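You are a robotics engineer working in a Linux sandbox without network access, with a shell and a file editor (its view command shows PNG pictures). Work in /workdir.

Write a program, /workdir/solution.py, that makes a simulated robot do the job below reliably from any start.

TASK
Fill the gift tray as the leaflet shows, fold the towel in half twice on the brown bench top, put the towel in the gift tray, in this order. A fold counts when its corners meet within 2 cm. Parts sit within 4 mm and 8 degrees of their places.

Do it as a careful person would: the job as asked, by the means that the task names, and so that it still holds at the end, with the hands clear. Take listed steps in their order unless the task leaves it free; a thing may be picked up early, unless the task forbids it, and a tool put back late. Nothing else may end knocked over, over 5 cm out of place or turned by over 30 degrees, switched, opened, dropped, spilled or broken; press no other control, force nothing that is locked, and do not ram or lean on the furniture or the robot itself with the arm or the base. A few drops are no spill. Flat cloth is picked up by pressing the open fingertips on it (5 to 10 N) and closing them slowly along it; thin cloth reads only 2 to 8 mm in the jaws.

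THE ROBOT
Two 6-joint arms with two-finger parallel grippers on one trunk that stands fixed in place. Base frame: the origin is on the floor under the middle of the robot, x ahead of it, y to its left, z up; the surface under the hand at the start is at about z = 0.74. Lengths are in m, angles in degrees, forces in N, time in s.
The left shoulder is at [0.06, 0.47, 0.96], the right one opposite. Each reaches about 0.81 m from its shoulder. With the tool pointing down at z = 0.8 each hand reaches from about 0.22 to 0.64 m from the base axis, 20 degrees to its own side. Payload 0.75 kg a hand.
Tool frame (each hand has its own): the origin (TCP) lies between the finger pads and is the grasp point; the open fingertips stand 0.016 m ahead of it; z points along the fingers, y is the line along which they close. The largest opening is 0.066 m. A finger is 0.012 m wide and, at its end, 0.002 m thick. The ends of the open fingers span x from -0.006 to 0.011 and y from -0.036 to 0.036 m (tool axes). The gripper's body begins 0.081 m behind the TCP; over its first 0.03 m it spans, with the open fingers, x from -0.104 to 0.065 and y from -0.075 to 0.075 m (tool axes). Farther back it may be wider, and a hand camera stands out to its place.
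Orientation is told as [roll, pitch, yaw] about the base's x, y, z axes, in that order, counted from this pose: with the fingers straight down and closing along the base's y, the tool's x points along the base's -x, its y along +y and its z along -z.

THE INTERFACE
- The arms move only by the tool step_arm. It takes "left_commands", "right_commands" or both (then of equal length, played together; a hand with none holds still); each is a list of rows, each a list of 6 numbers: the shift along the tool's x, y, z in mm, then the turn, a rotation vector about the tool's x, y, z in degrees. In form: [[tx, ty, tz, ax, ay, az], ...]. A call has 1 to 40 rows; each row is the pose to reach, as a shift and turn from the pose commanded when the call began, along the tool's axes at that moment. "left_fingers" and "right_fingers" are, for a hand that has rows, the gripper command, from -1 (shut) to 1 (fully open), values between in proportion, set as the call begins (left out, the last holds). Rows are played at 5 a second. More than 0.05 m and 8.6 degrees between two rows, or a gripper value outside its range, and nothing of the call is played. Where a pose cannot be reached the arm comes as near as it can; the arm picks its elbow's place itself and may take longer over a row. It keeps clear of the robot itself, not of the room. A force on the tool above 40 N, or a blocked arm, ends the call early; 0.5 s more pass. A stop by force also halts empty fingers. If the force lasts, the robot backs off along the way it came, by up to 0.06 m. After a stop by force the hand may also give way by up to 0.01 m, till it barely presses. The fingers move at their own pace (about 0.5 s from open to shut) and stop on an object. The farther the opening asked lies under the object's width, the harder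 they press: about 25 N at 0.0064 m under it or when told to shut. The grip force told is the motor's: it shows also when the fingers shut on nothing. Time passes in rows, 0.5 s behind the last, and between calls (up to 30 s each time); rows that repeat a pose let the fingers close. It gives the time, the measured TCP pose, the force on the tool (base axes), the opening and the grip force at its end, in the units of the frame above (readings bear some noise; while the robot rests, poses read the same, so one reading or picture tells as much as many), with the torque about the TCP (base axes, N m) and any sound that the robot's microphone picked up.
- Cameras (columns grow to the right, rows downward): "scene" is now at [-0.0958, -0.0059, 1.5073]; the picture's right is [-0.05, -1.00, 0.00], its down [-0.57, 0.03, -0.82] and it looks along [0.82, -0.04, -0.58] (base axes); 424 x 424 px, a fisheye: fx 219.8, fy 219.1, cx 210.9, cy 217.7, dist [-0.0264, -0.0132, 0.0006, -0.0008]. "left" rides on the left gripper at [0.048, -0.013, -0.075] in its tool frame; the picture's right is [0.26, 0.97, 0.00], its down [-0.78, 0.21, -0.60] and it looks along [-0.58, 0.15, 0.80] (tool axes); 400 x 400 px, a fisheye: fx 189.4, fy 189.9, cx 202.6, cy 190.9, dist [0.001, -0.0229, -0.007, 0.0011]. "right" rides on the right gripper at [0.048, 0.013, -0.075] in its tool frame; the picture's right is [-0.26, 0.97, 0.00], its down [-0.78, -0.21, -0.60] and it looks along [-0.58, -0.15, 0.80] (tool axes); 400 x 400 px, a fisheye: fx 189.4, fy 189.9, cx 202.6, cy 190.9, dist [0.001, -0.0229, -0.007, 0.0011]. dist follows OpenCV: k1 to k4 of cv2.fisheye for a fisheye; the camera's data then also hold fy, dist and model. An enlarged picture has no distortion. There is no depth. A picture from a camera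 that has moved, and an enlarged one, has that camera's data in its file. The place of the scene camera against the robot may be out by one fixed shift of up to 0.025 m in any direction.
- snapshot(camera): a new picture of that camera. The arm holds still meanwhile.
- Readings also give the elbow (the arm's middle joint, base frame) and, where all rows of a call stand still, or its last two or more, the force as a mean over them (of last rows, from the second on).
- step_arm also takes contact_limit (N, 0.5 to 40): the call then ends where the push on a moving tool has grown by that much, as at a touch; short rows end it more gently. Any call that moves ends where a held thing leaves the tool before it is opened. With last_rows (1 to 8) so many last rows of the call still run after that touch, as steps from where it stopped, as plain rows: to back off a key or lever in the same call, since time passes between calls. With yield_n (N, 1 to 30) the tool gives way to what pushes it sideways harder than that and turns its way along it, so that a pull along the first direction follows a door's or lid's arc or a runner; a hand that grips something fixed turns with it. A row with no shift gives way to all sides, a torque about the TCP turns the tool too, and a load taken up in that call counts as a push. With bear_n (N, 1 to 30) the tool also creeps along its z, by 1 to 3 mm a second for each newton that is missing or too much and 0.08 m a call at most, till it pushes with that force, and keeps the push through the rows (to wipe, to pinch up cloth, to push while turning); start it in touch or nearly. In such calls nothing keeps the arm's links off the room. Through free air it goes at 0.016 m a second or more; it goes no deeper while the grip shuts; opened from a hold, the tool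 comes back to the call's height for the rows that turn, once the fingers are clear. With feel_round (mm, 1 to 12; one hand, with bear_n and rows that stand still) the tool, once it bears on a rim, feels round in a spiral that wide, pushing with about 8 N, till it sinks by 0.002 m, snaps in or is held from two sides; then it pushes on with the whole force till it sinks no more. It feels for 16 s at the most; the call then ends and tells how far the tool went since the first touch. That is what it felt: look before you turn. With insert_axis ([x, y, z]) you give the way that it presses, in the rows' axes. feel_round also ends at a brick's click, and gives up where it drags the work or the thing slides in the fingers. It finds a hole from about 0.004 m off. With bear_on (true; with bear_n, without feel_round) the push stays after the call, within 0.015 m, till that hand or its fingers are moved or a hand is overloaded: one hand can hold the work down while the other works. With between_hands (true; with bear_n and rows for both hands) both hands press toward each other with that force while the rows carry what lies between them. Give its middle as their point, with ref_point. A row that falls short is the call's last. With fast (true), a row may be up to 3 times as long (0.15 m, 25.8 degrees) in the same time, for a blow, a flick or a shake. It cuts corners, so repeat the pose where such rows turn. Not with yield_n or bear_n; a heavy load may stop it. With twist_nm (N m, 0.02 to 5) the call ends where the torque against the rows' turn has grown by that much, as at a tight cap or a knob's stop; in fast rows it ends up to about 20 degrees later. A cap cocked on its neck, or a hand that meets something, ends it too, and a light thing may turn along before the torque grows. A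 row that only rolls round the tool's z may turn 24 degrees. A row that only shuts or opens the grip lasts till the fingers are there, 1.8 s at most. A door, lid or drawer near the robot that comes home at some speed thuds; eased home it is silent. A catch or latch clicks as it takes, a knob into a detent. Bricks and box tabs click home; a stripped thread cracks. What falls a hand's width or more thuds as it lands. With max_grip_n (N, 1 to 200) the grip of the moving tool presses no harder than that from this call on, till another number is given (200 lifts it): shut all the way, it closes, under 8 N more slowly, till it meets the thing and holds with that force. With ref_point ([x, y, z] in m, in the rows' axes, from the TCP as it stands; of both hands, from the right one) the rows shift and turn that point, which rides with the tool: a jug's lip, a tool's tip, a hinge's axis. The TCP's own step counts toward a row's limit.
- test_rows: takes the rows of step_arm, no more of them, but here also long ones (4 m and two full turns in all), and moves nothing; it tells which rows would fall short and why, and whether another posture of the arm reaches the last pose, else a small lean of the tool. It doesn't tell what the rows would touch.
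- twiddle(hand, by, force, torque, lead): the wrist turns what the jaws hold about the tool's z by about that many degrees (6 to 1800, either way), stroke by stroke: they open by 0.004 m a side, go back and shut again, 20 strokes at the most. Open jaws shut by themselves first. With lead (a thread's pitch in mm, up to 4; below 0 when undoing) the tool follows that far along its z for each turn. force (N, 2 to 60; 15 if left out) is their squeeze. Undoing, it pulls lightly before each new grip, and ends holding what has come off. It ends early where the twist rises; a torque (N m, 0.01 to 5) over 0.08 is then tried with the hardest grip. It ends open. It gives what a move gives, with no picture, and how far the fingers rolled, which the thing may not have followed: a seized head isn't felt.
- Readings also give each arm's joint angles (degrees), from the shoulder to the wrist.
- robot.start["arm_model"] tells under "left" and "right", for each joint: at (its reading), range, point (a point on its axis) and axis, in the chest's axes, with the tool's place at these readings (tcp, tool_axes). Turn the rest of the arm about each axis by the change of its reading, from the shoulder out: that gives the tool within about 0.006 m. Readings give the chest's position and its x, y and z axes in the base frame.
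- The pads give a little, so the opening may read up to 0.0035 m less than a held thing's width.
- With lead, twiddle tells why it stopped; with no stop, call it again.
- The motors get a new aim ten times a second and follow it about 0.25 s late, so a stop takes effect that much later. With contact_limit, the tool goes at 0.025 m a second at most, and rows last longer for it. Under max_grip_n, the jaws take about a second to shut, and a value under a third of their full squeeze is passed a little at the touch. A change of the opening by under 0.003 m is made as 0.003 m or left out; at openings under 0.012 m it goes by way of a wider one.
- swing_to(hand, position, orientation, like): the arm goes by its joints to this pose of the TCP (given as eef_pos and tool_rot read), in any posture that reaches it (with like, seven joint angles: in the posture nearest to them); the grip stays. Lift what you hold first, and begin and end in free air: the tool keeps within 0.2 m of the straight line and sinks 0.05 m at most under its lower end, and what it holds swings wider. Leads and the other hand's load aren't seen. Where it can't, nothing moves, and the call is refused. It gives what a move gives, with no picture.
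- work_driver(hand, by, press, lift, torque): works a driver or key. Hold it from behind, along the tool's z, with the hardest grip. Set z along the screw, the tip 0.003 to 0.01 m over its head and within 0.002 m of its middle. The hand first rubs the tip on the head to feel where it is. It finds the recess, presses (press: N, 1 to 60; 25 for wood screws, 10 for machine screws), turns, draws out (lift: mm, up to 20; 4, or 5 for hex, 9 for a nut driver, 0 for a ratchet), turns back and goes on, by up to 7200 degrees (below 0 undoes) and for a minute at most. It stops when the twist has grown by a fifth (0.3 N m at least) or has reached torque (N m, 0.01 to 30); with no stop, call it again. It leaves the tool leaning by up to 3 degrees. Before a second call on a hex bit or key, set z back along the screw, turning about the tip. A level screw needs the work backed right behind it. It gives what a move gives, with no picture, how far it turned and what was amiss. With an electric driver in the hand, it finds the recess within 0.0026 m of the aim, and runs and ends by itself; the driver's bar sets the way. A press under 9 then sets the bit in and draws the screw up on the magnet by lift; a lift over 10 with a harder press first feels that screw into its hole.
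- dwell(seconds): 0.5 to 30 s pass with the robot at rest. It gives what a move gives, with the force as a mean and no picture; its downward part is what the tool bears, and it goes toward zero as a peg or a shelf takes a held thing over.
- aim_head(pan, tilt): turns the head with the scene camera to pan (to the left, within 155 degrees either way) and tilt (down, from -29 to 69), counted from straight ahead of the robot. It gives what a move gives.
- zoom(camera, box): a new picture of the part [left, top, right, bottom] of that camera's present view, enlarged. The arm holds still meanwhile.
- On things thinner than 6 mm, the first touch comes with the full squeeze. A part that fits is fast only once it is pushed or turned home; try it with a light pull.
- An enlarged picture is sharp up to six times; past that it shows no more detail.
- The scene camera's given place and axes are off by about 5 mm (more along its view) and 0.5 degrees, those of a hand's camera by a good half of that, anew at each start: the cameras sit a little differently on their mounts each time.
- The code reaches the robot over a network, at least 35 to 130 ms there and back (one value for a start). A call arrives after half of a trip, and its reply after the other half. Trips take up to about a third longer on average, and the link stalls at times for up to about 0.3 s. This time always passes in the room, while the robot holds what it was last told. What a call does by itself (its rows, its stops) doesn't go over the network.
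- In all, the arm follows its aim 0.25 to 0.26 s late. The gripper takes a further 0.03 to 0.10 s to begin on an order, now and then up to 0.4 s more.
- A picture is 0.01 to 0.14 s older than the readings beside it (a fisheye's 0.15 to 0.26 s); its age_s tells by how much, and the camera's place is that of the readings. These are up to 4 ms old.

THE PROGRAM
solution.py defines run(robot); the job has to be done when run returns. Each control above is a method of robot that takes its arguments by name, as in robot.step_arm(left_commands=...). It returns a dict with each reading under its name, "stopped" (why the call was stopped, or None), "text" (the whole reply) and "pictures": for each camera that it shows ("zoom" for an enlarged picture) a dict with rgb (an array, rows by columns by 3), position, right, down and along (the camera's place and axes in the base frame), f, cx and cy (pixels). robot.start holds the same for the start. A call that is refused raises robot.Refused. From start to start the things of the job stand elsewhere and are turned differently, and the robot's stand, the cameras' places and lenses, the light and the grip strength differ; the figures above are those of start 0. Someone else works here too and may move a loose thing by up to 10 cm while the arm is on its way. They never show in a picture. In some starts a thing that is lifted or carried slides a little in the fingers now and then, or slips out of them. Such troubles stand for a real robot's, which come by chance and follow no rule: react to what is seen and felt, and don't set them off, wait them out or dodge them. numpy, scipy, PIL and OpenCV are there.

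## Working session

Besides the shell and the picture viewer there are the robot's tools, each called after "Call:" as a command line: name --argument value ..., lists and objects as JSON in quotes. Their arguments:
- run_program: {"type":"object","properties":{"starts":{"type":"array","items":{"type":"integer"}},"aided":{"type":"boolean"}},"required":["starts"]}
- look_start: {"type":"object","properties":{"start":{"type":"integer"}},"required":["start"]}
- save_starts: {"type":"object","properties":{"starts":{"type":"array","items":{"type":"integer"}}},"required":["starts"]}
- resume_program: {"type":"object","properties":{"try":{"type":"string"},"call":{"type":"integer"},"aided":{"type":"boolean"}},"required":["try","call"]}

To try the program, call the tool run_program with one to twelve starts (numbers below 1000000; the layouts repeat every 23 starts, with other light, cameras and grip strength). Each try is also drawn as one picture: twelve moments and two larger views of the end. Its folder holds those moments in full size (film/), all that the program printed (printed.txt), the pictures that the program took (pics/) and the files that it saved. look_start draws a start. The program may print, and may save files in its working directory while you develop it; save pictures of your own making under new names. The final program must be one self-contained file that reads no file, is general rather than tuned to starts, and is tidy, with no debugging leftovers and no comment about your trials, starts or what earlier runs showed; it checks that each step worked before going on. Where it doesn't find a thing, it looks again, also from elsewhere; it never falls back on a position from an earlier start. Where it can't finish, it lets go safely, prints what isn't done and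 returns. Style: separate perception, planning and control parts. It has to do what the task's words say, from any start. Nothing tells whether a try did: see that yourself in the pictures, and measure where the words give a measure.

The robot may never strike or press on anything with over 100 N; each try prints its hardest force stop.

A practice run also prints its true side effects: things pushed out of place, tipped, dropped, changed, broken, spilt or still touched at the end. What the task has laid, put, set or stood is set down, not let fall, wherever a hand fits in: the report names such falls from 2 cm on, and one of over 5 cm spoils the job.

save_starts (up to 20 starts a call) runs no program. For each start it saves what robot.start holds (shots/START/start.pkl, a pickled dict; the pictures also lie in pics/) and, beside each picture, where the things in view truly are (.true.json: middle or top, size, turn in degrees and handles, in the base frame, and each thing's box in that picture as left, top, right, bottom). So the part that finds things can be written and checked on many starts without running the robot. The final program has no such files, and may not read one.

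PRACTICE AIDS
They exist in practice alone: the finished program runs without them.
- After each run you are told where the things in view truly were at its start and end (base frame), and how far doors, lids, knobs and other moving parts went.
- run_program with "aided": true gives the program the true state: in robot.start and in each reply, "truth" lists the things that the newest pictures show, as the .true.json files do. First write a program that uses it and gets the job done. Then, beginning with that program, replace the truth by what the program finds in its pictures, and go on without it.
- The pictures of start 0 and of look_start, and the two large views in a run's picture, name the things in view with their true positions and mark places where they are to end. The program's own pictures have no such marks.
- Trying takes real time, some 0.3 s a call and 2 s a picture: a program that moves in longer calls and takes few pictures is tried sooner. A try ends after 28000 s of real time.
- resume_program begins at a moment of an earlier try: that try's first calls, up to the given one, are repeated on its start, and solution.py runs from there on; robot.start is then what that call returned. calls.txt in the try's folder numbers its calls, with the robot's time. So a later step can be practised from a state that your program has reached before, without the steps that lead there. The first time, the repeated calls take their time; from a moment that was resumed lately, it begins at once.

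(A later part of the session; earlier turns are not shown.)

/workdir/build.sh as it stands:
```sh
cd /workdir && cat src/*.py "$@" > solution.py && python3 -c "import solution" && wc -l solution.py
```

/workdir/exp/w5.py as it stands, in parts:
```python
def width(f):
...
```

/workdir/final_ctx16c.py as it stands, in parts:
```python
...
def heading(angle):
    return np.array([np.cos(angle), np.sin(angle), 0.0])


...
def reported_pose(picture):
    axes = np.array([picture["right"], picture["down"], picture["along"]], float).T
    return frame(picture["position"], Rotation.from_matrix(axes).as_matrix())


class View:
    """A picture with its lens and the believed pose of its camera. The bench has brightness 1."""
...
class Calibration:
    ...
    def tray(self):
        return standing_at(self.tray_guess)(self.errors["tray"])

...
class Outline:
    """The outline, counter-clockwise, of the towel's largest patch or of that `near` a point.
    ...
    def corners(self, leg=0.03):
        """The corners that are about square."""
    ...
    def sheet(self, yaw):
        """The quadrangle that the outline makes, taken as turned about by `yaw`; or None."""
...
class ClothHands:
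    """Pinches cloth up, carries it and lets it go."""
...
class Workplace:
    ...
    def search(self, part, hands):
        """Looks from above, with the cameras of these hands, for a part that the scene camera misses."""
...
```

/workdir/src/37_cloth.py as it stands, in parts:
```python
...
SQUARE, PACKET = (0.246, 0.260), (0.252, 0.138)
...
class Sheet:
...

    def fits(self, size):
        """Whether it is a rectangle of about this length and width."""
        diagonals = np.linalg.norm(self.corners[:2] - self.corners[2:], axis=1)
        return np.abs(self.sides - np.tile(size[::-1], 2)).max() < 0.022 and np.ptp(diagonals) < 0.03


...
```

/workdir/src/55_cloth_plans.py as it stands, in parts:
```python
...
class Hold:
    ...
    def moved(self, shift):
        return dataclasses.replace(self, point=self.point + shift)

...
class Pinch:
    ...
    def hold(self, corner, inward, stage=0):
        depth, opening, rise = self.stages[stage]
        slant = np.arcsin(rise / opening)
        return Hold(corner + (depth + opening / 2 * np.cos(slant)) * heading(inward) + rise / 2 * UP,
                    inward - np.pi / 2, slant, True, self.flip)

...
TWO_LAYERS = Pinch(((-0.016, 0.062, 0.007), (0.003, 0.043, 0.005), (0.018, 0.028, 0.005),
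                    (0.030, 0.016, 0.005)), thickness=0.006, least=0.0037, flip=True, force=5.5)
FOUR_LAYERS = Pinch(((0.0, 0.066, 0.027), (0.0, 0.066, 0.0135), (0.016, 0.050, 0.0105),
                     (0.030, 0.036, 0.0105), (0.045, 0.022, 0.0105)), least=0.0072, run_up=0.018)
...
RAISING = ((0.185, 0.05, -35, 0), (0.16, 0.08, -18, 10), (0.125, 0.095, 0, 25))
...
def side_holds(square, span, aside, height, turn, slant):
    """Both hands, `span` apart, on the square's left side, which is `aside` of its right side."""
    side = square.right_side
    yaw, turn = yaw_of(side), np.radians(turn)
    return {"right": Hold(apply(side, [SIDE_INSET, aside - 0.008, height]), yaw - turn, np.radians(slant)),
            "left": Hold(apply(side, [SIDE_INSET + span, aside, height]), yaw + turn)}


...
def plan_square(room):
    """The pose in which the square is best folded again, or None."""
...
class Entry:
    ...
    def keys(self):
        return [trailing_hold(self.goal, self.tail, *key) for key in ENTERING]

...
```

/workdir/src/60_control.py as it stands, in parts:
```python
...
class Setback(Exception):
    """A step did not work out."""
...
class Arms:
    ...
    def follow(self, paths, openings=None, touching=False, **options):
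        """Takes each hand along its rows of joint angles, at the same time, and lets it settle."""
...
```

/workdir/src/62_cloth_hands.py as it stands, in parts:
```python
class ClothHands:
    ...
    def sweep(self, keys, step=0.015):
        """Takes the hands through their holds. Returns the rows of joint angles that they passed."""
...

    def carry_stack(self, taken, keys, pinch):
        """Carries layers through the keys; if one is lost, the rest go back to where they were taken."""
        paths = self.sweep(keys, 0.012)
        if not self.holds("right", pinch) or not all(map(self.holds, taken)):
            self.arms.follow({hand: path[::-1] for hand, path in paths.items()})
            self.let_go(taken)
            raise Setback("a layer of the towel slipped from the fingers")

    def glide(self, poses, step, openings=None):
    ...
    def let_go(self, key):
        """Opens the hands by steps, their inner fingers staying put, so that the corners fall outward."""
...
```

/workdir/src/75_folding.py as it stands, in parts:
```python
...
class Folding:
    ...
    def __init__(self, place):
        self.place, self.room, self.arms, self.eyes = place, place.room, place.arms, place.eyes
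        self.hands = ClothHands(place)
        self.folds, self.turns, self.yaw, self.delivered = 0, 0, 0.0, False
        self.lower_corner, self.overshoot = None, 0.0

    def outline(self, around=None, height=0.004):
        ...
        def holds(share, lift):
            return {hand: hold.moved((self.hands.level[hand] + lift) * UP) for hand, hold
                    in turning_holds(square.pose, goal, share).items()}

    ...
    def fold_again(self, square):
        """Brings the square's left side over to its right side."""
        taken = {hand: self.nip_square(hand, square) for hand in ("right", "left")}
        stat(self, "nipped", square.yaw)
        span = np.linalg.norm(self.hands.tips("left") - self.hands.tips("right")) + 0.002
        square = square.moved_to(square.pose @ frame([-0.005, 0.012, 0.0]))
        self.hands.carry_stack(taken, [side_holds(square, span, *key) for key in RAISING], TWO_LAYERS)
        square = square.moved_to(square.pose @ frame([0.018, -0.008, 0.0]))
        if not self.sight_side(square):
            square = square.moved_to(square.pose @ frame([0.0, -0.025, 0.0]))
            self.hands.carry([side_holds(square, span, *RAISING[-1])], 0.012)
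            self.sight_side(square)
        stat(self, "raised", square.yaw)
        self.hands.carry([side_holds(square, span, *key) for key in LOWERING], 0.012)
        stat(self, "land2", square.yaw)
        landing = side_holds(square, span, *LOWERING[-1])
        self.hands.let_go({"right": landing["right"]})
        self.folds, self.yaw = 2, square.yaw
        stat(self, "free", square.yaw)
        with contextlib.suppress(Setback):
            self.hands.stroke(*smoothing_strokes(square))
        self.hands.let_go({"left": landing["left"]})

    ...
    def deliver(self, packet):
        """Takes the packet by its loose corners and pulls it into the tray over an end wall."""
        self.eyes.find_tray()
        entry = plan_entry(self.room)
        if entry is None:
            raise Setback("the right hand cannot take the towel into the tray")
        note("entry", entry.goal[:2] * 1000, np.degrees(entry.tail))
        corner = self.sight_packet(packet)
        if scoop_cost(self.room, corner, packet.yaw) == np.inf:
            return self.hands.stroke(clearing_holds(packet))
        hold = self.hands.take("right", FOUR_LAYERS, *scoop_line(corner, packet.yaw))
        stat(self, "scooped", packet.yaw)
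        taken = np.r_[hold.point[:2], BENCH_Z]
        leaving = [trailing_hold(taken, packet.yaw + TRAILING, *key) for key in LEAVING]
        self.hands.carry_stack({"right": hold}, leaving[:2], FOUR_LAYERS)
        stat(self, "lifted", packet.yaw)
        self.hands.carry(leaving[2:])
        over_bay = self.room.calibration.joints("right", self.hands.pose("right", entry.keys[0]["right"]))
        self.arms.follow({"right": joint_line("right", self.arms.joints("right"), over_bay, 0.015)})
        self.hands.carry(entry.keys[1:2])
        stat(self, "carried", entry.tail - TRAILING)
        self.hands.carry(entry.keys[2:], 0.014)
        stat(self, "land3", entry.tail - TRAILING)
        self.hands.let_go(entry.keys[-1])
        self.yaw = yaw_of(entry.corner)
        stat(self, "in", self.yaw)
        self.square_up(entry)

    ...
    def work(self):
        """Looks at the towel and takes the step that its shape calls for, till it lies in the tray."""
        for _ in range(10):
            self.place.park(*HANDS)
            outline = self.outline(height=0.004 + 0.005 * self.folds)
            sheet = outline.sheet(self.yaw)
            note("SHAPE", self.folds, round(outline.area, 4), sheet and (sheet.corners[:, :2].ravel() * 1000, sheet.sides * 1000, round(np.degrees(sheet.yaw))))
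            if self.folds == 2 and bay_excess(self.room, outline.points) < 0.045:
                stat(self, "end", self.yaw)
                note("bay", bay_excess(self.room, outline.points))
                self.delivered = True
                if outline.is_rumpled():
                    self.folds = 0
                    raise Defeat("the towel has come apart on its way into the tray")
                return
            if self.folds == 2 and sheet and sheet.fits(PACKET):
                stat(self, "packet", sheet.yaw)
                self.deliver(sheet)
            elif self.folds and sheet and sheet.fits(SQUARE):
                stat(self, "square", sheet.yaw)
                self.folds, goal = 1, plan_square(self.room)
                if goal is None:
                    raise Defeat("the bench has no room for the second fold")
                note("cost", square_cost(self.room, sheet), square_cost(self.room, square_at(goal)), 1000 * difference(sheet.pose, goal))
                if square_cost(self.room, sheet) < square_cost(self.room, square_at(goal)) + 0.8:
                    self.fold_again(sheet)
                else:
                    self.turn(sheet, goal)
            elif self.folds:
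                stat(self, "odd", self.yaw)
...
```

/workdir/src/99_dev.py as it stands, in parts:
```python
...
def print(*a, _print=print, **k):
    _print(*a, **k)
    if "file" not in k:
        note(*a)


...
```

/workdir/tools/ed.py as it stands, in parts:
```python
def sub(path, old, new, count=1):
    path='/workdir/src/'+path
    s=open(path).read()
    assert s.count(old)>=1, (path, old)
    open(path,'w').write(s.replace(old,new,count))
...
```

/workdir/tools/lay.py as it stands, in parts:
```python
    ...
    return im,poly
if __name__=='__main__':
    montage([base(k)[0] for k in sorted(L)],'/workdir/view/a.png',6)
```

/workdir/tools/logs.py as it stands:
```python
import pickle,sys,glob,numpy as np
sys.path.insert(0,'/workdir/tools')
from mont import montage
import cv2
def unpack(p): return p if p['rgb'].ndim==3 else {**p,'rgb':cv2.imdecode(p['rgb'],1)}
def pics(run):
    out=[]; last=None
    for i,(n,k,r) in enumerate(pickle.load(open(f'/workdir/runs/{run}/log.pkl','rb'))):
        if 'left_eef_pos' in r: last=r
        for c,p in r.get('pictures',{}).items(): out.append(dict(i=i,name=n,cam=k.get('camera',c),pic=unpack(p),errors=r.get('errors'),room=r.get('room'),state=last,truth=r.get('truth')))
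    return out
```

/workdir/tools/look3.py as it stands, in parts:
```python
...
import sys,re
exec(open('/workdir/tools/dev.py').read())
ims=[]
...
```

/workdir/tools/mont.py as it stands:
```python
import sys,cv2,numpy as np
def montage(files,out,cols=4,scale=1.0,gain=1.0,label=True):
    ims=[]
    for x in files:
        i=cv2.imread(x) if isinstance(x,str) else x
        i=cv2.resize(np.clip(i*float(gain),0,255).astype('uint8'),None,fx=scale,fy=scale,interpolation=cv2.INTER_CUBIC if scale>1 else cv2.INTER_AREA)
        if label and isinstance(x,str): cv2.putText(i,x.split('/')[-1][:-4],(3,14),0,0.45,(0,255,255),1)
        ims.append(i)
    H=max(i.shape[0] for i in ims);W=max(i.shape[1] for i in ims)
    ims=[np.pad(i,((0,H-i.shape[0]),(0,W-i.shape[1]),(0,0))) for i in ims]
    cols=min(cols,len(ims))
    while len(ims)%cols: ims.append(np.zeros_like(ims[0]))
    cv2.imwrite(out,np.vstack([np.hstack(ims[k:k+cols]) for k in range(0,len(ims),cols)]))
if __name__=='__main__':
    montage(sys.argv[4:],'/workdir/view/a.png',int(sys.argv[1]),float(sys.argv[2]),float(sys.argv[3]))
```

View /workdir/view/a.png

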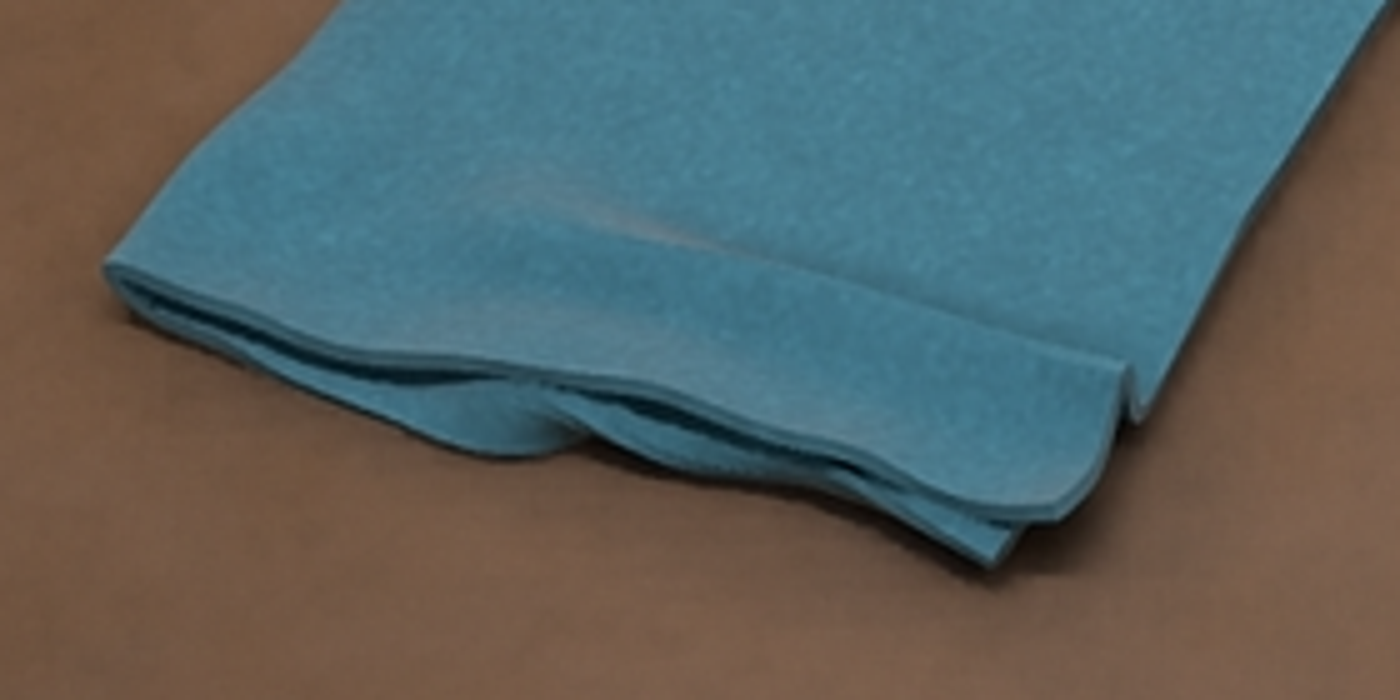

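```bash
cd /workdir; cat src/65_looking.py | sed -n 1,110p; cat runs/106_start176/pics/351_zoom.json | head -c 600; cat src/90_run.py
```

```text
# ======================================================================================
# Control: using the cameras
# ======================================================================================

class Eyes:
    """Takes pictures and keeps the room up to date with what they show."""

    def __init__(self, robot, arms, room):
        self.robot, self.arms, self.room = robot, arms, room
        self.calibration = room.calibration
        self.lenses, self.balances = dict(robot.start["pictures"]), {}

    def _view(self, camera, picture):
        view = View(picture, self.calibration.camera(camera, reported_pose(picture)),
                    self.balances.get(camera))
        pieces = []
        for hand in HANDS:
            joints, opening = self.arms.joints(hand), self.arms.opening(hand)
            tool = self.calibration.tool(hand, joints)
            if camera == hand:
                pieces += [apply(tool, piece) for piece in finger_pieces(opening)]
            else:
                pieces += arm_pieces(hand, CHAINS[hand].backward(tool), opening)
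        return view.without(pieces, 0.008 if camera == "scene" else 0.025)

    def glance(self, camera):
        """The camera's whole view, with the robot masked out."""
        if camera in HANDS:
            self.arms.settle()
        picture = self.lenses[camera] = self.robot.snapshot(camera=camera)["pictures"][camera]
        view = self._view(camera, picture)
        self.balances.setdefault(camera, view.balance)
        return view

    def aim_head(self, pan):
        self.robot.aim_head(pan=pan, tilt=50.0)

    def look_round(self):
        """Views of the scene camera: two as the head stands, then with the head turned other ways."""
        for pan in (None, None, -20.0, 20.0, 0.0):
            if pan is not None:
                self.aim_head(pan)
            yield self.glance("scene")

    def close_up(self, camera, points):
        """An enlarged view that holds these points."""
        pose = (self.calibration.camera(camera, reported_pose(self.lenses[camera]))
                if camera == "scene" else self.arms.tool(camera) @ self.calibration.mount(camera))
        wide = View(self.lenses[camera], pose)
        at = wide.project(points)
        half = np.clip(np.ptp(at, axis=0).max() / 2 + 3, wide.size[0] / 12, wide.size[0] / 3.5)
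        middle = np.clip((at.min(0) + at.max(0)) / 2, half, wide.size - half - 1)
        box = np.round(np.r_[middle - half, middle + half]).astype(int).tolist()
        return self._view(camera, self.robot.zoom(camera=camera, box=box)["pictures"]["zoom"])

    def past_parts(self, view, target=None, beyond=None):
        """The view without the parts, or without those that may hide the point `beyond`."""
        limit = np.inf if beyond is None else np.linalg.norm((beyond - view.eye)[:2])
        return view.without([piece for part in PARTS if part is not target and part in self.room.poses
                             and np.linalg.norm((self.room.poses[part][:3, 3] - view.eye)[:2]) < limit
                             for piece in placed(part, self.room.poses[part])], 0.004)

    def around(self, thing, margin):
        """Points that bound a thing and a margin round it."""
        corners = apply(self.room.poses[thing], thing.bounds)
        return np.vstack([corners + margin * way for way in circle(4)])

    def bench_spots(self, spacing):
        """Spots on the bench, outside the tray and in front of the leaflet."""
        spots = np.array(list(itertools.product(np.arange(self.room.bench_edge, 0.86, spacing),
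                                                np.arange(-0.68, 0.55, spacing), [BENCH_Z])))
        keep = np.any(np.abs(apply(inverse(self.room.poses[TRAY]), spots)[:, :2])
                      > TRAY.HALF + 0.005, axis=1)
        if LEAFLET in self.room.poses:
            keep &= LEAFLET.distance(apply(inverse(self.room.poses[LEAFLET]), spots)) > 0.008
        return spots[keep]

    def free_spots(self):
        """Spots where the scene camera sees bare bench all round."""
        view, spots = self.glance("scene"), self.bench_spots(0.02)
        ring = np.vstack([radius * circle(12) for radius in (0.02, 0.04, 0.055)])
        bare = sample(view.colour("brown") * view.open, view.project(spots[:, None] + ring))
        spots = spots[(bare.min(1) > 0.15) & (spots[:, 1] > -0.5)
                      & (spots[:, 0] > self.room.bench_edge + 0.055)]
        return spots[[self.room.thing_gap(spot + 0.02 * UP[None]) > 0.045 for spot in spots]]

    def tray_guesses(self):
        """Where the tray may be: as it was, shifted, or shifted and turned."""
        known = self.room.poses.get(TRAY)
        if known is not None:
            yield known
            yield spot_tray(self.glance("scene"), yaw_of(known) + np.array([-0.3, 0.0, 0.3]))
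        for offset, view in zip(itertools.cycle((0, 15, 30)), self.look_round()):
            yield spot_tray(view, np.radians(np.arange(offset, 360, 45)))

    def find_tray(self):
        """Looks for the tray with the scene camera. Returns the close view and its free fit."""
        known = self.room.poses.get(TRAY)
        for guess in self.tray_guesses():
            if guess is not None:
                self.room.put_tray(guess)
                view = self.past_parts(self.close_up("scene", self.around(TRAY, 0.02)))
                fit = sight_tray([view], guess, 0.015, 0.015)
                note("find tray", fit and (fit.matched, fit.expected, fit.values * 1000))
                if fit is not None:
                    self.room.put_tray(fit_pose([view], TRAY, standing_at(levelled(fit.pose)),
                                                [0.01, 0.01, 0.03]).pose)
                    return view, fit
{"position": [-0.1115, -0.0001, 1.4804], "right": [-0.0005, -1.0, 0.0], "down": [-0.7649, 0.0004, -0.6441], "along": [0.6441, -0.0003, -0.7649], "f": 722.7, "cx": 367.7, "cy": 165.9, "age_s": 0.195}

def run(robot):
    place = Workplace(robot)
    filling, folding = Filling(place), Folding(place)
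    try:
        persist(place.survey, lambda: place.back_off(*HANDS), 2)
        check_all(place)
        filling.run()
        folding.run()
    except Exception as trouble:
        print(f"Giving up: {trouble}.")
        note(traceback.format_exc())
        for step in (filling.put_down, folding.recover, lambda: place.park(*HANDS)):
                step()
    undone = filling.undone() + folding.undone()
    if undone:
        print(f"Not done: {'; '.join(undone)}.")
    else:
        print("The gift tray is filled, with the folded towel in it.")
```

```bash
cd /workdir; cat > /tmp/v.py <<'E'
exec(open('/workdir/tools/dev.py').read())
from PIL import Image
def load(run,n):
    p=json.load(open(f'/workdir/runs/{run}/pics/{n}.json')); p['rgb']=np.asarray(Image.open(f'/workdir/runs/{run}/pics/{n}.png').convert('RGB'))
    return p
def view(run,n,ref):
    v0=load(run,ref); b=View(v0,reported_pose(v0),None).balance
    p=load(run,n); return View(p,reported_pose(p),b)
if __name__=='__main__':
  for n in ('315_zoom','351_zoom'):
    o=Outline(view('106_start176',n,'314_scene'),0.009); s=o.sheet(1.1)
    print(n,s.corners[:,:2].ravel()*1000,s.sides*1000,np.degrees(s.yaw),np.linalg.norm(s.corners[:2]-s.corners[2:],axis=1)*1000)
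E
python3 /tmp/v.py
```

```text
315_zoom [275.1  87.8 524.  -24.3 619.9 194.  383.7 313.4] [272.9 238.4 264.7 250.4] 65.27024646238563 [360.7 365.7]
351_zoom [304.8  89.1 511.4 -10.  611.2 211.4 364.1 331.9] [229.2 242.9 274.9 249.9] 71.07649264066752 [329.9 372.3]
```

```bash
cd /workdir; cat > /tmp/t9.py <<'E'
import sys,re,glob,numpy as np
for pre in sys.argv[1:]:
  for d in sorted(glob.glob(f'/workdir/runs/{pre}_*')):
    try: L=open(d+'/notes.txt').read().splitlines()
    except: continue
    S={}
    ov=None
    for l in L:
        m=re.search(r'STAT (\w+) (-?\d+) c2 (\[.*?\]) c1 (\[.*?\]) c3 (\[.*?\]) c4 (\[.*?\]) tips (\[.*\]) (\[[\d., ]*\]) gaps (\[.*\])',l)
        if m: S[m[1]]=[eval(x) for x in m.groups()[1:]]
        m=re.search(r'overshoot (\S+)',l)
        if m: ov=float(m[1])
    if 'lifted' not in S: continue
    p=S['packet']; s=S['lifted']; t=np.array(s[5][-1])
    c2=np.array([0,0,s[1][2]])
    print(d[-12:],'pk c1',p[2][:2],'c3',p[3][:2],'c4',p[4][:2],'ov',ov,'| lifted c2-tips',(c2-t).tolist(),'c3',(np.array(s[3])-t).tolist(),'op',s[6][1],'end',S.get('end',[0]*8)[7])
E
python3 /tmp/t9.py 099 100 101 105
```

```text
099_start115 pk c1 [0, -7] c3 [5, -14] c4 [-5, -8] ov None | lifted c2-tips [-7, 1, 0] c3 [0, -15, 6] op 0.0096 end [4, 10, 7, 5, 4, 10]
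099_start116 pk c1 [6, 8] c3 [-2, -7] c4 [4, -6] ov None | lifted c2-tips [-8, -1, -3] c3 [-4, -7, -2] op 0.0124 end [6, 9, 2, 6, 9, 8]
099_start118 pk c1 [1, 13] c3 [-1, -10] c4 [1, -3] ov None | lifted c2-tips [-5, 0, -2] c3 [1, -6, -3] op 0.0105 end [11, 6, 10, 8, 13, 11]
099_start120 pk c1 [-2, 10] c3 [0, -6] c4 [-2, 0] ov None | lifted c2-tips [-3, 1, -3] c3 [0, -6, -1] op 0.0122 end [14, 13, 6, 2, 14, 12]
099_start123 pk c1 [0, 4] c3 [1, -6] c4 [3, -3] ov None | lifted c2-tips [-2, -1, -1] c3 [1, -9, 2] op 0.0116 end [5, 9, 4, 4, 5, 9]
099_start125 pk c1 [0, 12] c3 [1, -10] c4 [0, -2] ov None | lifted c2-tips [-8, 3, -2] c3 [0, -7, -1] op 0.0109 end [9, 6, 3, 3, 9, 7]
099_start126 pk c1 [-2, 11] c3 [-2, -7] c4 [-1, -7] ov None | lifted c2-tips [-8, 9, -3] c3 [-10, 4, 4] op 0.0097 end [7, 13, 9, 4, 6, 10]
099_start127 pk c1 [-14, 18] c3 [-3, -6] c4 [-4, -1] ov None | lifted c2-tips [-3, 1, 1] c3 [-10, -7, 12] op 0.0091 end [12, 14, 21, 3, 15, 16]
099_start132 pk c1 [-7, 11] c3 [0, -4] c4 [-7, -5] ov None | lifted c2-tips [-3, -7, 4] c3 [-4, -13, 11] op 0.0092 end [8, 4, 5, 2, 8, 3]
099_start133 pk c1 [-2, 10] c3 [-1, -6] c4 [-2, -2] ov None | lifted c2-tips [-2, -6, 0] c3 [2, -11, -1] op 0.0116 end [8, 8, 1, 3, 8, 8]
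099_start134 pk c1 [0, 7] c3 [2, -7] c4 [-2, -10] ov None | lifted c2-tips [-11, 1, 1] c3 [-13, -8, 10] op 0.0095 end [8, 9, 9, 4, 9, 12]
099_start136 pk c1 [-13, 14] c3 [-1, -12] c4 [-9, -1] ov None | lifted c2-tips [-5, 3, 0] c3 [0, -5, 1] op 0.0103 end [12, 10, 17, 18, 26, 12]
100_start117 pk c1 [-7, -3] c3 [4, -13] c4 [-6, -7] ov None | lifted c2-tips [-2, 7, -3] c3 [2, -7, 4] op 0.0104 end [2, 10, 6, 8, 10, 8]
100_start119 pk c1 [-2, 2] c3 [-2, -7] c4 [-3, -10] ov None | lifted c2-tips [-11, 13, -1] c3 [-11, 7, 5] op 0.0101 end [23, 216, 206, 0, 23, 216]
100_start121 pk c1 [2, 4] c3 [1, -8] c4 [0, -5] ov None | lifted c2-tips [-5, 7, -5] c3 [1, -4, -2] op 0.0121 end [11, 12, 1, 0, 11, 12]
100_start124 pk c1 [-4, 4] c3 [0, -11] c4 [-7, -2] ov None | lifted c2-tips [-2, 1, -3] c3 [4, -10, 0] op 0.0099 end [5, 11, 9, 6, 7, 13]
100_start128 pk c1 [-1, 2] c3 [14, -6] c4 [23, -14] ov None | lifted c2-tips [-2, -4, 0] c3 [-21, -30, 27] op 0.0101 end [20, 18, 8, 10, 10, 28]
100_start129 pk c1 [-3, 6] c3 [-3, -5] c4 [0, -14] ov None | lifted c2-tips [-10, 7, 0] c3 [-8, 1, 6] op 0.0096 end [14, 9, 6, 7, 15, 9]
100_start130 pk c1 [1, 6] c3 [2, -11] c4 [0, 2] ov None | lifted c2-tips [-5, 1, -2] c3 [3, -8, -3] op 0.0112 end [6, 9, 4, 1, 6, 8]
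100_start131 pk c1 [-8, 11] c3 [3, -12] c4 [2, -9] ov None | lifted c2-tips [-6, 3, 4] c3 [-3, -8, 10] op 0.0094 end [13, 12, 8, 0, 13, 12]
100_start137 pk c1 [-2, -4] c3 [1, -16] c4 [-7, -4] ov None | lifted c2-tips [-8, 5, 3] c3 [1, -3, 2] op 0.0086 end [4, 12, 5, 7, 7, 7]
100_start150 pk c1 [3, 10] c3 [-3, -4] c4 [7, -2] ov None | lifted c2-tips [-5, 4, -3] c3 [-9, -2, 6] op 0.0097 end [10, 4, 4, 7, 8, 8]
101_start138 pk c1 [3, -4] c3 [0, -11] c4 [1, -15] ov None | lifted c2-tips [-13, 4, 0] c3 [-3, -7, 1] op 0.0103 end [2, 8, 9, 4, 5, 11]
101_start139 pk c1 [8, -4] c3 [2, -10] c4 [7, -11] ov None | lifted c2-tips [-16, 9, -3] c3 [-3, -3, -2] op 0.0099 end [3, 20, 16, 1, 4, 19]
101_start140 pk c1 [3, -1] c3 [1, -10] c4 [-1, -9] ov None | lifted c2-tips [-8, 5, 1] c3 [-4, -2, 3] op 0.0104 end [4, 13, 8, 2, 4, 12]
101_start141 pk c1 [-10, 7] c3 [-1, -7] c4 [-10, -9] ov None | lifted c2-tips [-3, -5, -3] c3 [-3, -12, 3] op 0.0101 end [11, 8, 11, 7, 14, 11]
101_start142 pk c1 [5, 1] c3 [-2, -6] c4 [3, -15] ov None | lifted c2-tips [-16, 9, 4] c3 [-20, 1, 16] op 0.0084 end [9, 12, 4, 7, 14, 10]
101_start143 pk c1 [5, 2] c3 [3, -11] c4 [2, -8] ov None | lifted c2-tips [-7, 4, -2] c3 [1, -6, -2] op 0.0112 end [6, 9, 4, 1, 6, 9]
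101_start144 pk c1 [1, 2] c3 [2, -10] c4 [3, -7] ov None | lifted c2-tips [-12, 9, -3] c3 [-3, -1, -1] op 0.0107 end [8, 9, 1, 2, 8, 9]
101_start145 pk c1 [-1, -3] c3 [-2, -8] c4 [3, -20] ov None | lifted c2-tips [-22, 0, -6] c3 [-12, 5, 2] op 0.0082 end [37, 203, 195, 10, 27, 209]
101_start146 pk c1 [-4, 1] c3 [-4, -5] c4 [-2, -16] ov None | lifted c2-tips [-6, 2, 2] c3 [-6, -2, 7] op 0.0104 end [12, 6, 8, 7, 11, 4]
101_start147 pk c1 [-4, 9] c3 [1, -8] c4 [-1, -6] ov None | lifted c2-tips [-5, 0, -3] c3 [-3, -7, 0] op 0.0114 end [12, 9, 3, 0, 12, 9]
101_start148 pk c1 [1, 7] c3 [0, -10] c4 [-1, -9] ov None | lifted c2-tips [-7, 3, 1] c3 [-3, -5, 4] op 0.0109 end [10, 11, 3, 1, 9, 12]
101_start149 pk c1 [-6, -1] c3 [0, -8] c4 [-3, -27] ov None | lifted c2-tips [-22, 3, -6] c3 [-12, 7, 2] op 0.0084 end [11, 7, 7, 1, 12, 7]
105_start163 pk c1 [-4, -5] c3 [9, -15] c4 [-9, -6] ov -0.0026 | lifted c2-tips [-2, 2, 5] c3 [-7, -18, 20] op 0.0089 end [4, 18, 13, 19, 15, 15]
105_start164 pk c1 [2, 6] c3 [4, -10] c4 [3, 2] ov 0.0019 | lifted c2-tips [-1, -5, 0] c3 [4, -19, 5] op 0.0105 end [15, 10, 6, 8, 14, 15]
105_start165 pk c1 [3, 2] c3 [1, -9] c4 [4, -9] ov 0.0026 | lifted c2-tips [-7, -1, 6] c3 [-5, -16, 16] op 0.0099 end [2, 10, 7, 1, 3, 9]
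105_start166 pk c1 [6, -1] c3 [5, -10] c4 [2, -8] ov -0.0001 | lifted c2-tips [-3, 2, -1] c3 [3, -11, 3] op 0.0119 end [6, 12, 8, 2, 5, 13]
105_start167 pk c1 [-1, 4] c3 [1, -7] c4 [0, -4] ov 0.0015 | lifted c2-tips [-3, 2, -4] c3 [0, -4, -4] op 0.0123 end [4, 14, 9, 12, 10, 13]
105_start168 pk c1 [-1, 6] c3 [6, -9] c4 [-3, 1] ov 0.004 | lifted c2-tips [2, -6, -1] c3 [-6, -28, 5] op 0.0092 end [6, 11, 4, 11, 14, 6]
105_start169 pk c1 [-2, -1] c3 [0, -9] c4 [-3, -6] ov -0.0032 | lifted c2-tips [1, -6, 2] c3 [3, -15, 6] op 0.0101 end [11, 14, 10, 4, 7, 16]
105_start170 pk c1 [0, 2] c3 [-2, -4] c4 [-1, -13] ov 0.0099 | lifted c2-tips [1, -2, -2] c3 [0, -7, 2] op 0.0108 end [7, 10, 6, 10, 8, 14]
105_start171 pk c1 [2, 0] c3 [3, -10] c4 [-3, -4] ov 0.0 | lifted c2-tips [-1, -3, -2] c3 [5, -15, 0] op 0.0116 end [3, 12, 12, 2, 1, 11]
105_start172 pk c1 [3, 5] c3 [3, -9] c4 [3, -5] ov 0.0027 | lifted c2-tips [-3, -2, -2] c3 [-2, -13, 3] op 0.0118 end [9, 6, 3, 1, 8, 6]
105_start173 pk c1 [-8, 11] c3 [-5, -6] c4 [-4, -4] ov 0.0041 | lifted c2-tips [3, -5, 0] c3 [-3, -10, 8] op 0.0086 end [9, 16, 12, 0, 9, 16]
105_start174 pk c1 [-10, 15] c3 [11, -5] c4 [2, -1] ov 0.0116 | lifted c2-tips [-5, -17, -8] c3 [-9, -30, 26] op 0.0097 end [13, 14, 14, 14, 27, 1]
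```

```bash
cd /workdir; cat tools/ed.py | head -30; cat > /tmp/e.py <<'E'
exec(open('/workdir/tools/ed.py').read())
sub('62_cloth_hands.py','''    def carry_stack(self, taken, keys, pinch):
        """Carries layers through the keys; if one is lost, the rest go back to where they were taken."""
        paths = self.sweep(keys, 0.012)
        if not self.holds("right", pinch) or not all(map(self.holds, taken)):
            self.arms.follow({hand: path[::-1] for hand, path in paths.items()})
            self.let_go(taken)
            raise Setback("a layer of the towel slipped from the fingers")
''','''    def carry_stack(self, taken, keys, pinch, slack):
        """Carries layers through the keys. If one is lost, the rest are laid back where they were taken.

        Scooping leaves `slack` in the cloth, which the right hand then draws out.
        """
        paths = self.sweep(keys, 0.012)
        if not self.holds("right", pinch) or not all(map(self.holds, taken)):
            self.arms.follow({hand: path[::-1] for hand, path in paths.items()})
            drawn = {**taken, "right": taken["right"].moved(slack)}
            with contextlib.suppress(Setback):
                self.sweep([drawn], 0.008)
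                taken = drawn
            self.let_go(taken)
            raise Setback("a layer of the towel slipped from the fingers")
''')
sub('75_folding.py','''        self.hands.carry_stack(taken, [side_holds(square, span, *key) for key in RAISING], TWO_LAYERS)
''','''        self.hands.carry_stack(taken, [side_holds(square, span, *key) for key in RAISING], TWO_LAYERS,
                               0.025 * heading(square.yaw + np.pi / 2))
''')
sub('75_folding.py','''leaving[:2], FOUR_LAYERS)''','''leaving[:2], FOUR_LAYERS, -0.02 * hold.inward)''')
sub('37_cloth.py','''    def fits(self, size):
        """Whether it is a rectangle of about this length and width."""
        diagonals = np.linalg.norm(self.corners[:2] - self.corners[2:], axis=1)
        return np.abs(self.sides - np.tile(size[::-1], 2)).max() < 0.022 and np.ptp(diagonals) < 0.03
''','''    def fits(self, size, leeway=0.022):
        """Whether it is a rectangle of about this length and width."""
        diagonals = np.linalg.norm(self.corners[:2] - self.corners[2:], axis=1)
        return max(*np.abs(self.sides - np.tile(size[::-1], 2)), 0.73 * np.ptp(diagonals)) < leeway
''')
sub('75_folding.py','''        self.lower_corner, self.overshoot = None, 0.0
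''','''        self.lower_corner, self.overshoot, self.squared = None, 0.0, False
''')
sub('75_folding.py','''        """Looks at the towel and takes the step that its shape calls for, till it lies in the tray."""
''','''        """Looks at the towel and takes the step that its shape calls for, till it lies in the tray.

        A square that has once lain neatly is still taken up when handling has pushed a side of it in.
        """
''')
sub('75_folding.py','''sheet.fits(SQUARE):''','''sheet.fits(SQUARE, 0.05 if self.squared else 0.022):''')
sub('75_folding.py','''                self.folds, goal = 1, plan_square(self.room)
''','''                self.folds, self.squared, goal = 1, True, plan_square(self.room)
''')
E
python3 /tmp/e.py; python3 -c "
import json
for s in (176,177): print(json.load(open(f'/workdir/runs/106_start{s}/pics/000_left.json')))"
grep -n "def persist" -A22 src/*.py; grep -n "def follow" -A40 src/60_control.py
```

```text
def sub(path, old, new, count=1):
    path='/workdir/src/'+path
    s=open(path).read()
    assert s.count(old)>=1, (path, old)
    open(path,'w').write(s.replace(old,new,count))
def span(path, a, b, new):
    path='/workdir/src/'+path
    s=open(path).read(); i=s.index(a); j=s.index(b,i) if b else len(s)
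    open(path,'w').write(s[:i]+new+s[j:])
{'position': [0.2761, 0.1288, 1.1114], 'right': [-0.2534, 0.9673, 0.0127], 'down': [0.7822, 0.1971, 0.591], 'along': [0.5692, 0.1596, -0.8065], 'f': 189.4, 'cx': 202.6, 'cy': 190.9, 'fy': 189.9, 'dist': [0.001, -0.0229, -0.007, 0.0011], 'model': 'fisheye', 'age_s': 0.242}
{'position': [0.297, 0.0609, 1.061], 'right': [-0.253, 0.9673, 0.0158], 'down': [0.7838, 0.1953, 0.5895], 'along': [0.5672, 0.1616, -0.8076], 'f': 189.4, 'cx': 202.6, 'cy': 190.9, 'fy': 189.9, 'dist': [0.001, -0.0229, -0.007, 0.0011], 'model': 'fisheye', 'age_s': 0.184}
src/70_filling.py:7:def persist(work, recover, patience):
src/70_filling.py-8-    """Does the work; after each setback, up to `patience` times, it recovers and goes on.
src/70_filling.py-9-
src/70_filling.py-10-    A picture from which nothing can be worked out counts as a setback too.
src/70_filling.py-11-    """
src/70_filling.py-12-    for attempt in range(patience + 1):
src/70_filling.py-13-        try:
src/70_filling.py-14-            if attempt:
src/70_filling.py-15-                recover()
src/70_filling.py-16-            return work()
src/70_filling.py-17-        except (Setback, ValueError, cv2.error) as setback:
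src/70_filling.py-18-            print(f"Setback: {setback}.")
src/70_filling.py-19-            reason = str(setback)
src/70_filling.py-20-    raise Defeat(reason)
src/70_filling.py-21-
src/70_filling.py-22-
src/70_filling.py-23-class Workplace:
src/70_filling.py-24-    """The robot at its bench: finds its bearings and moves its arms about safely."""
src/70_filling.py-25-
src/70_filling.py-26-    def __init__(self, robot):
src/70_filling.py-27-        self.calibration = Calibration({
src/70_filling.py-28-            hand: inverse(read_pose(robot.start, hand)) @ reported_pose(robot.start["pictures"][hand])
src/70_filling.py-29-            for hand in HANDS})
127:    def follow(self, paths, openings=None, touching=False, **options):
128-        """Takes each hand along its rows of joint angles, at the same time, and lets it settle."""
129-        swift = any(np.abs(path[-1] - [self.joints(hand), *path][-4:][0]).max() > 0.05
130-                    for hand, path in paths.items())
131-        length = max(map(len, paths.values())) + (3 if swift else 1)
132-        self._play({hand: self._aims(hand, [*path, *path[-1:] * (length - len(path))])
133-                    for hand, path in paths.items()}, openings or {}, **options)
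134-        if not touching:
135-            for hand in paths:
136-                self._learn(hand)
137-
138-    def trace(self, paths, openings=None, touching=False, **options):
139-        """Takes each hand along its rows of tool poses, at the same time."""
140-        self.follow({hand: [self.calibration.joints(hand, pose) for pose in path]
141-                     for hand, path in paths.items()}, openings, touching, **options)
142-
143-    def press(self, hand, opening, force, pose=None, **options):
144-        """Bears down on what lies under the tool and sets its opening; it may slide to a pose.
145-
146-        The command then lies beyond the tool by an unknown way, so the rows are plain steps.
147-        """
148-        rows = [] if pose is None else [self.calibration.joints(hand, each)
149-                                        for each in pose_line(self.tool(hand), pose, 0.005)]
150-        rows = rows or [self.command[hand]]
151-        self._play({hand: rows + rows[-1:] * max(4, 7 - len(rows))}, {hand: opening}, bear_n=force,
152-                   insert_axis=(self.tool(hand)[:3, :3].T @ -UP).tolist(), **options)
153-
154-    def line(self, hand, pose, step=ROW_STEP, touching=False):
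155-        self.trace({hand: pose_line(self.tool(hand), pose, step)}, touching=touching)
156-
157-    def miss(self, hand, pose):
158-        """How far the tool is from a pose, a turn counting by its effect 5 cm away."""
159-        return float(np.linalg.norm(difference(pose, self.tool(hand)) * np.repeat([1.0, 0.05], 3)))
160-
161-    def aside(self, hand, pose):
162-        """How far the tool is from the upright line through a pose."""
163-        return float(np.linalg.norm((pose - self.tool(hand))[:2, 3]))
164-
165-    def sink(self, hand, pose, heights, tolerance=0.0):
166-        """Lowers the tool toward a pose by slow steps, till it is within `tolerance` of above it.
167-
```

```bash
cd /workdir; cat > exp/force.py <<'E'

_cs = ClothHands.carry_stack
_forced = []
def _forced_stack(self, taken, keys, pinch, slack):
    plain = abs(DEV["log"][0][2]["pictures"]["left"]["position"][2] - 1.061) < 0.0003
    if pinch not in _forced and not plain:
        _forced.append(pinch)
        pinch = dataclasses.replace(pinch, least=1.0)
    return _cs(self, taken, keys, pinch, slack)
ClothHands.carry_stack = _forced_stack
E
sh build.sh exp/force.py
```

```text
3332 solution.py
```

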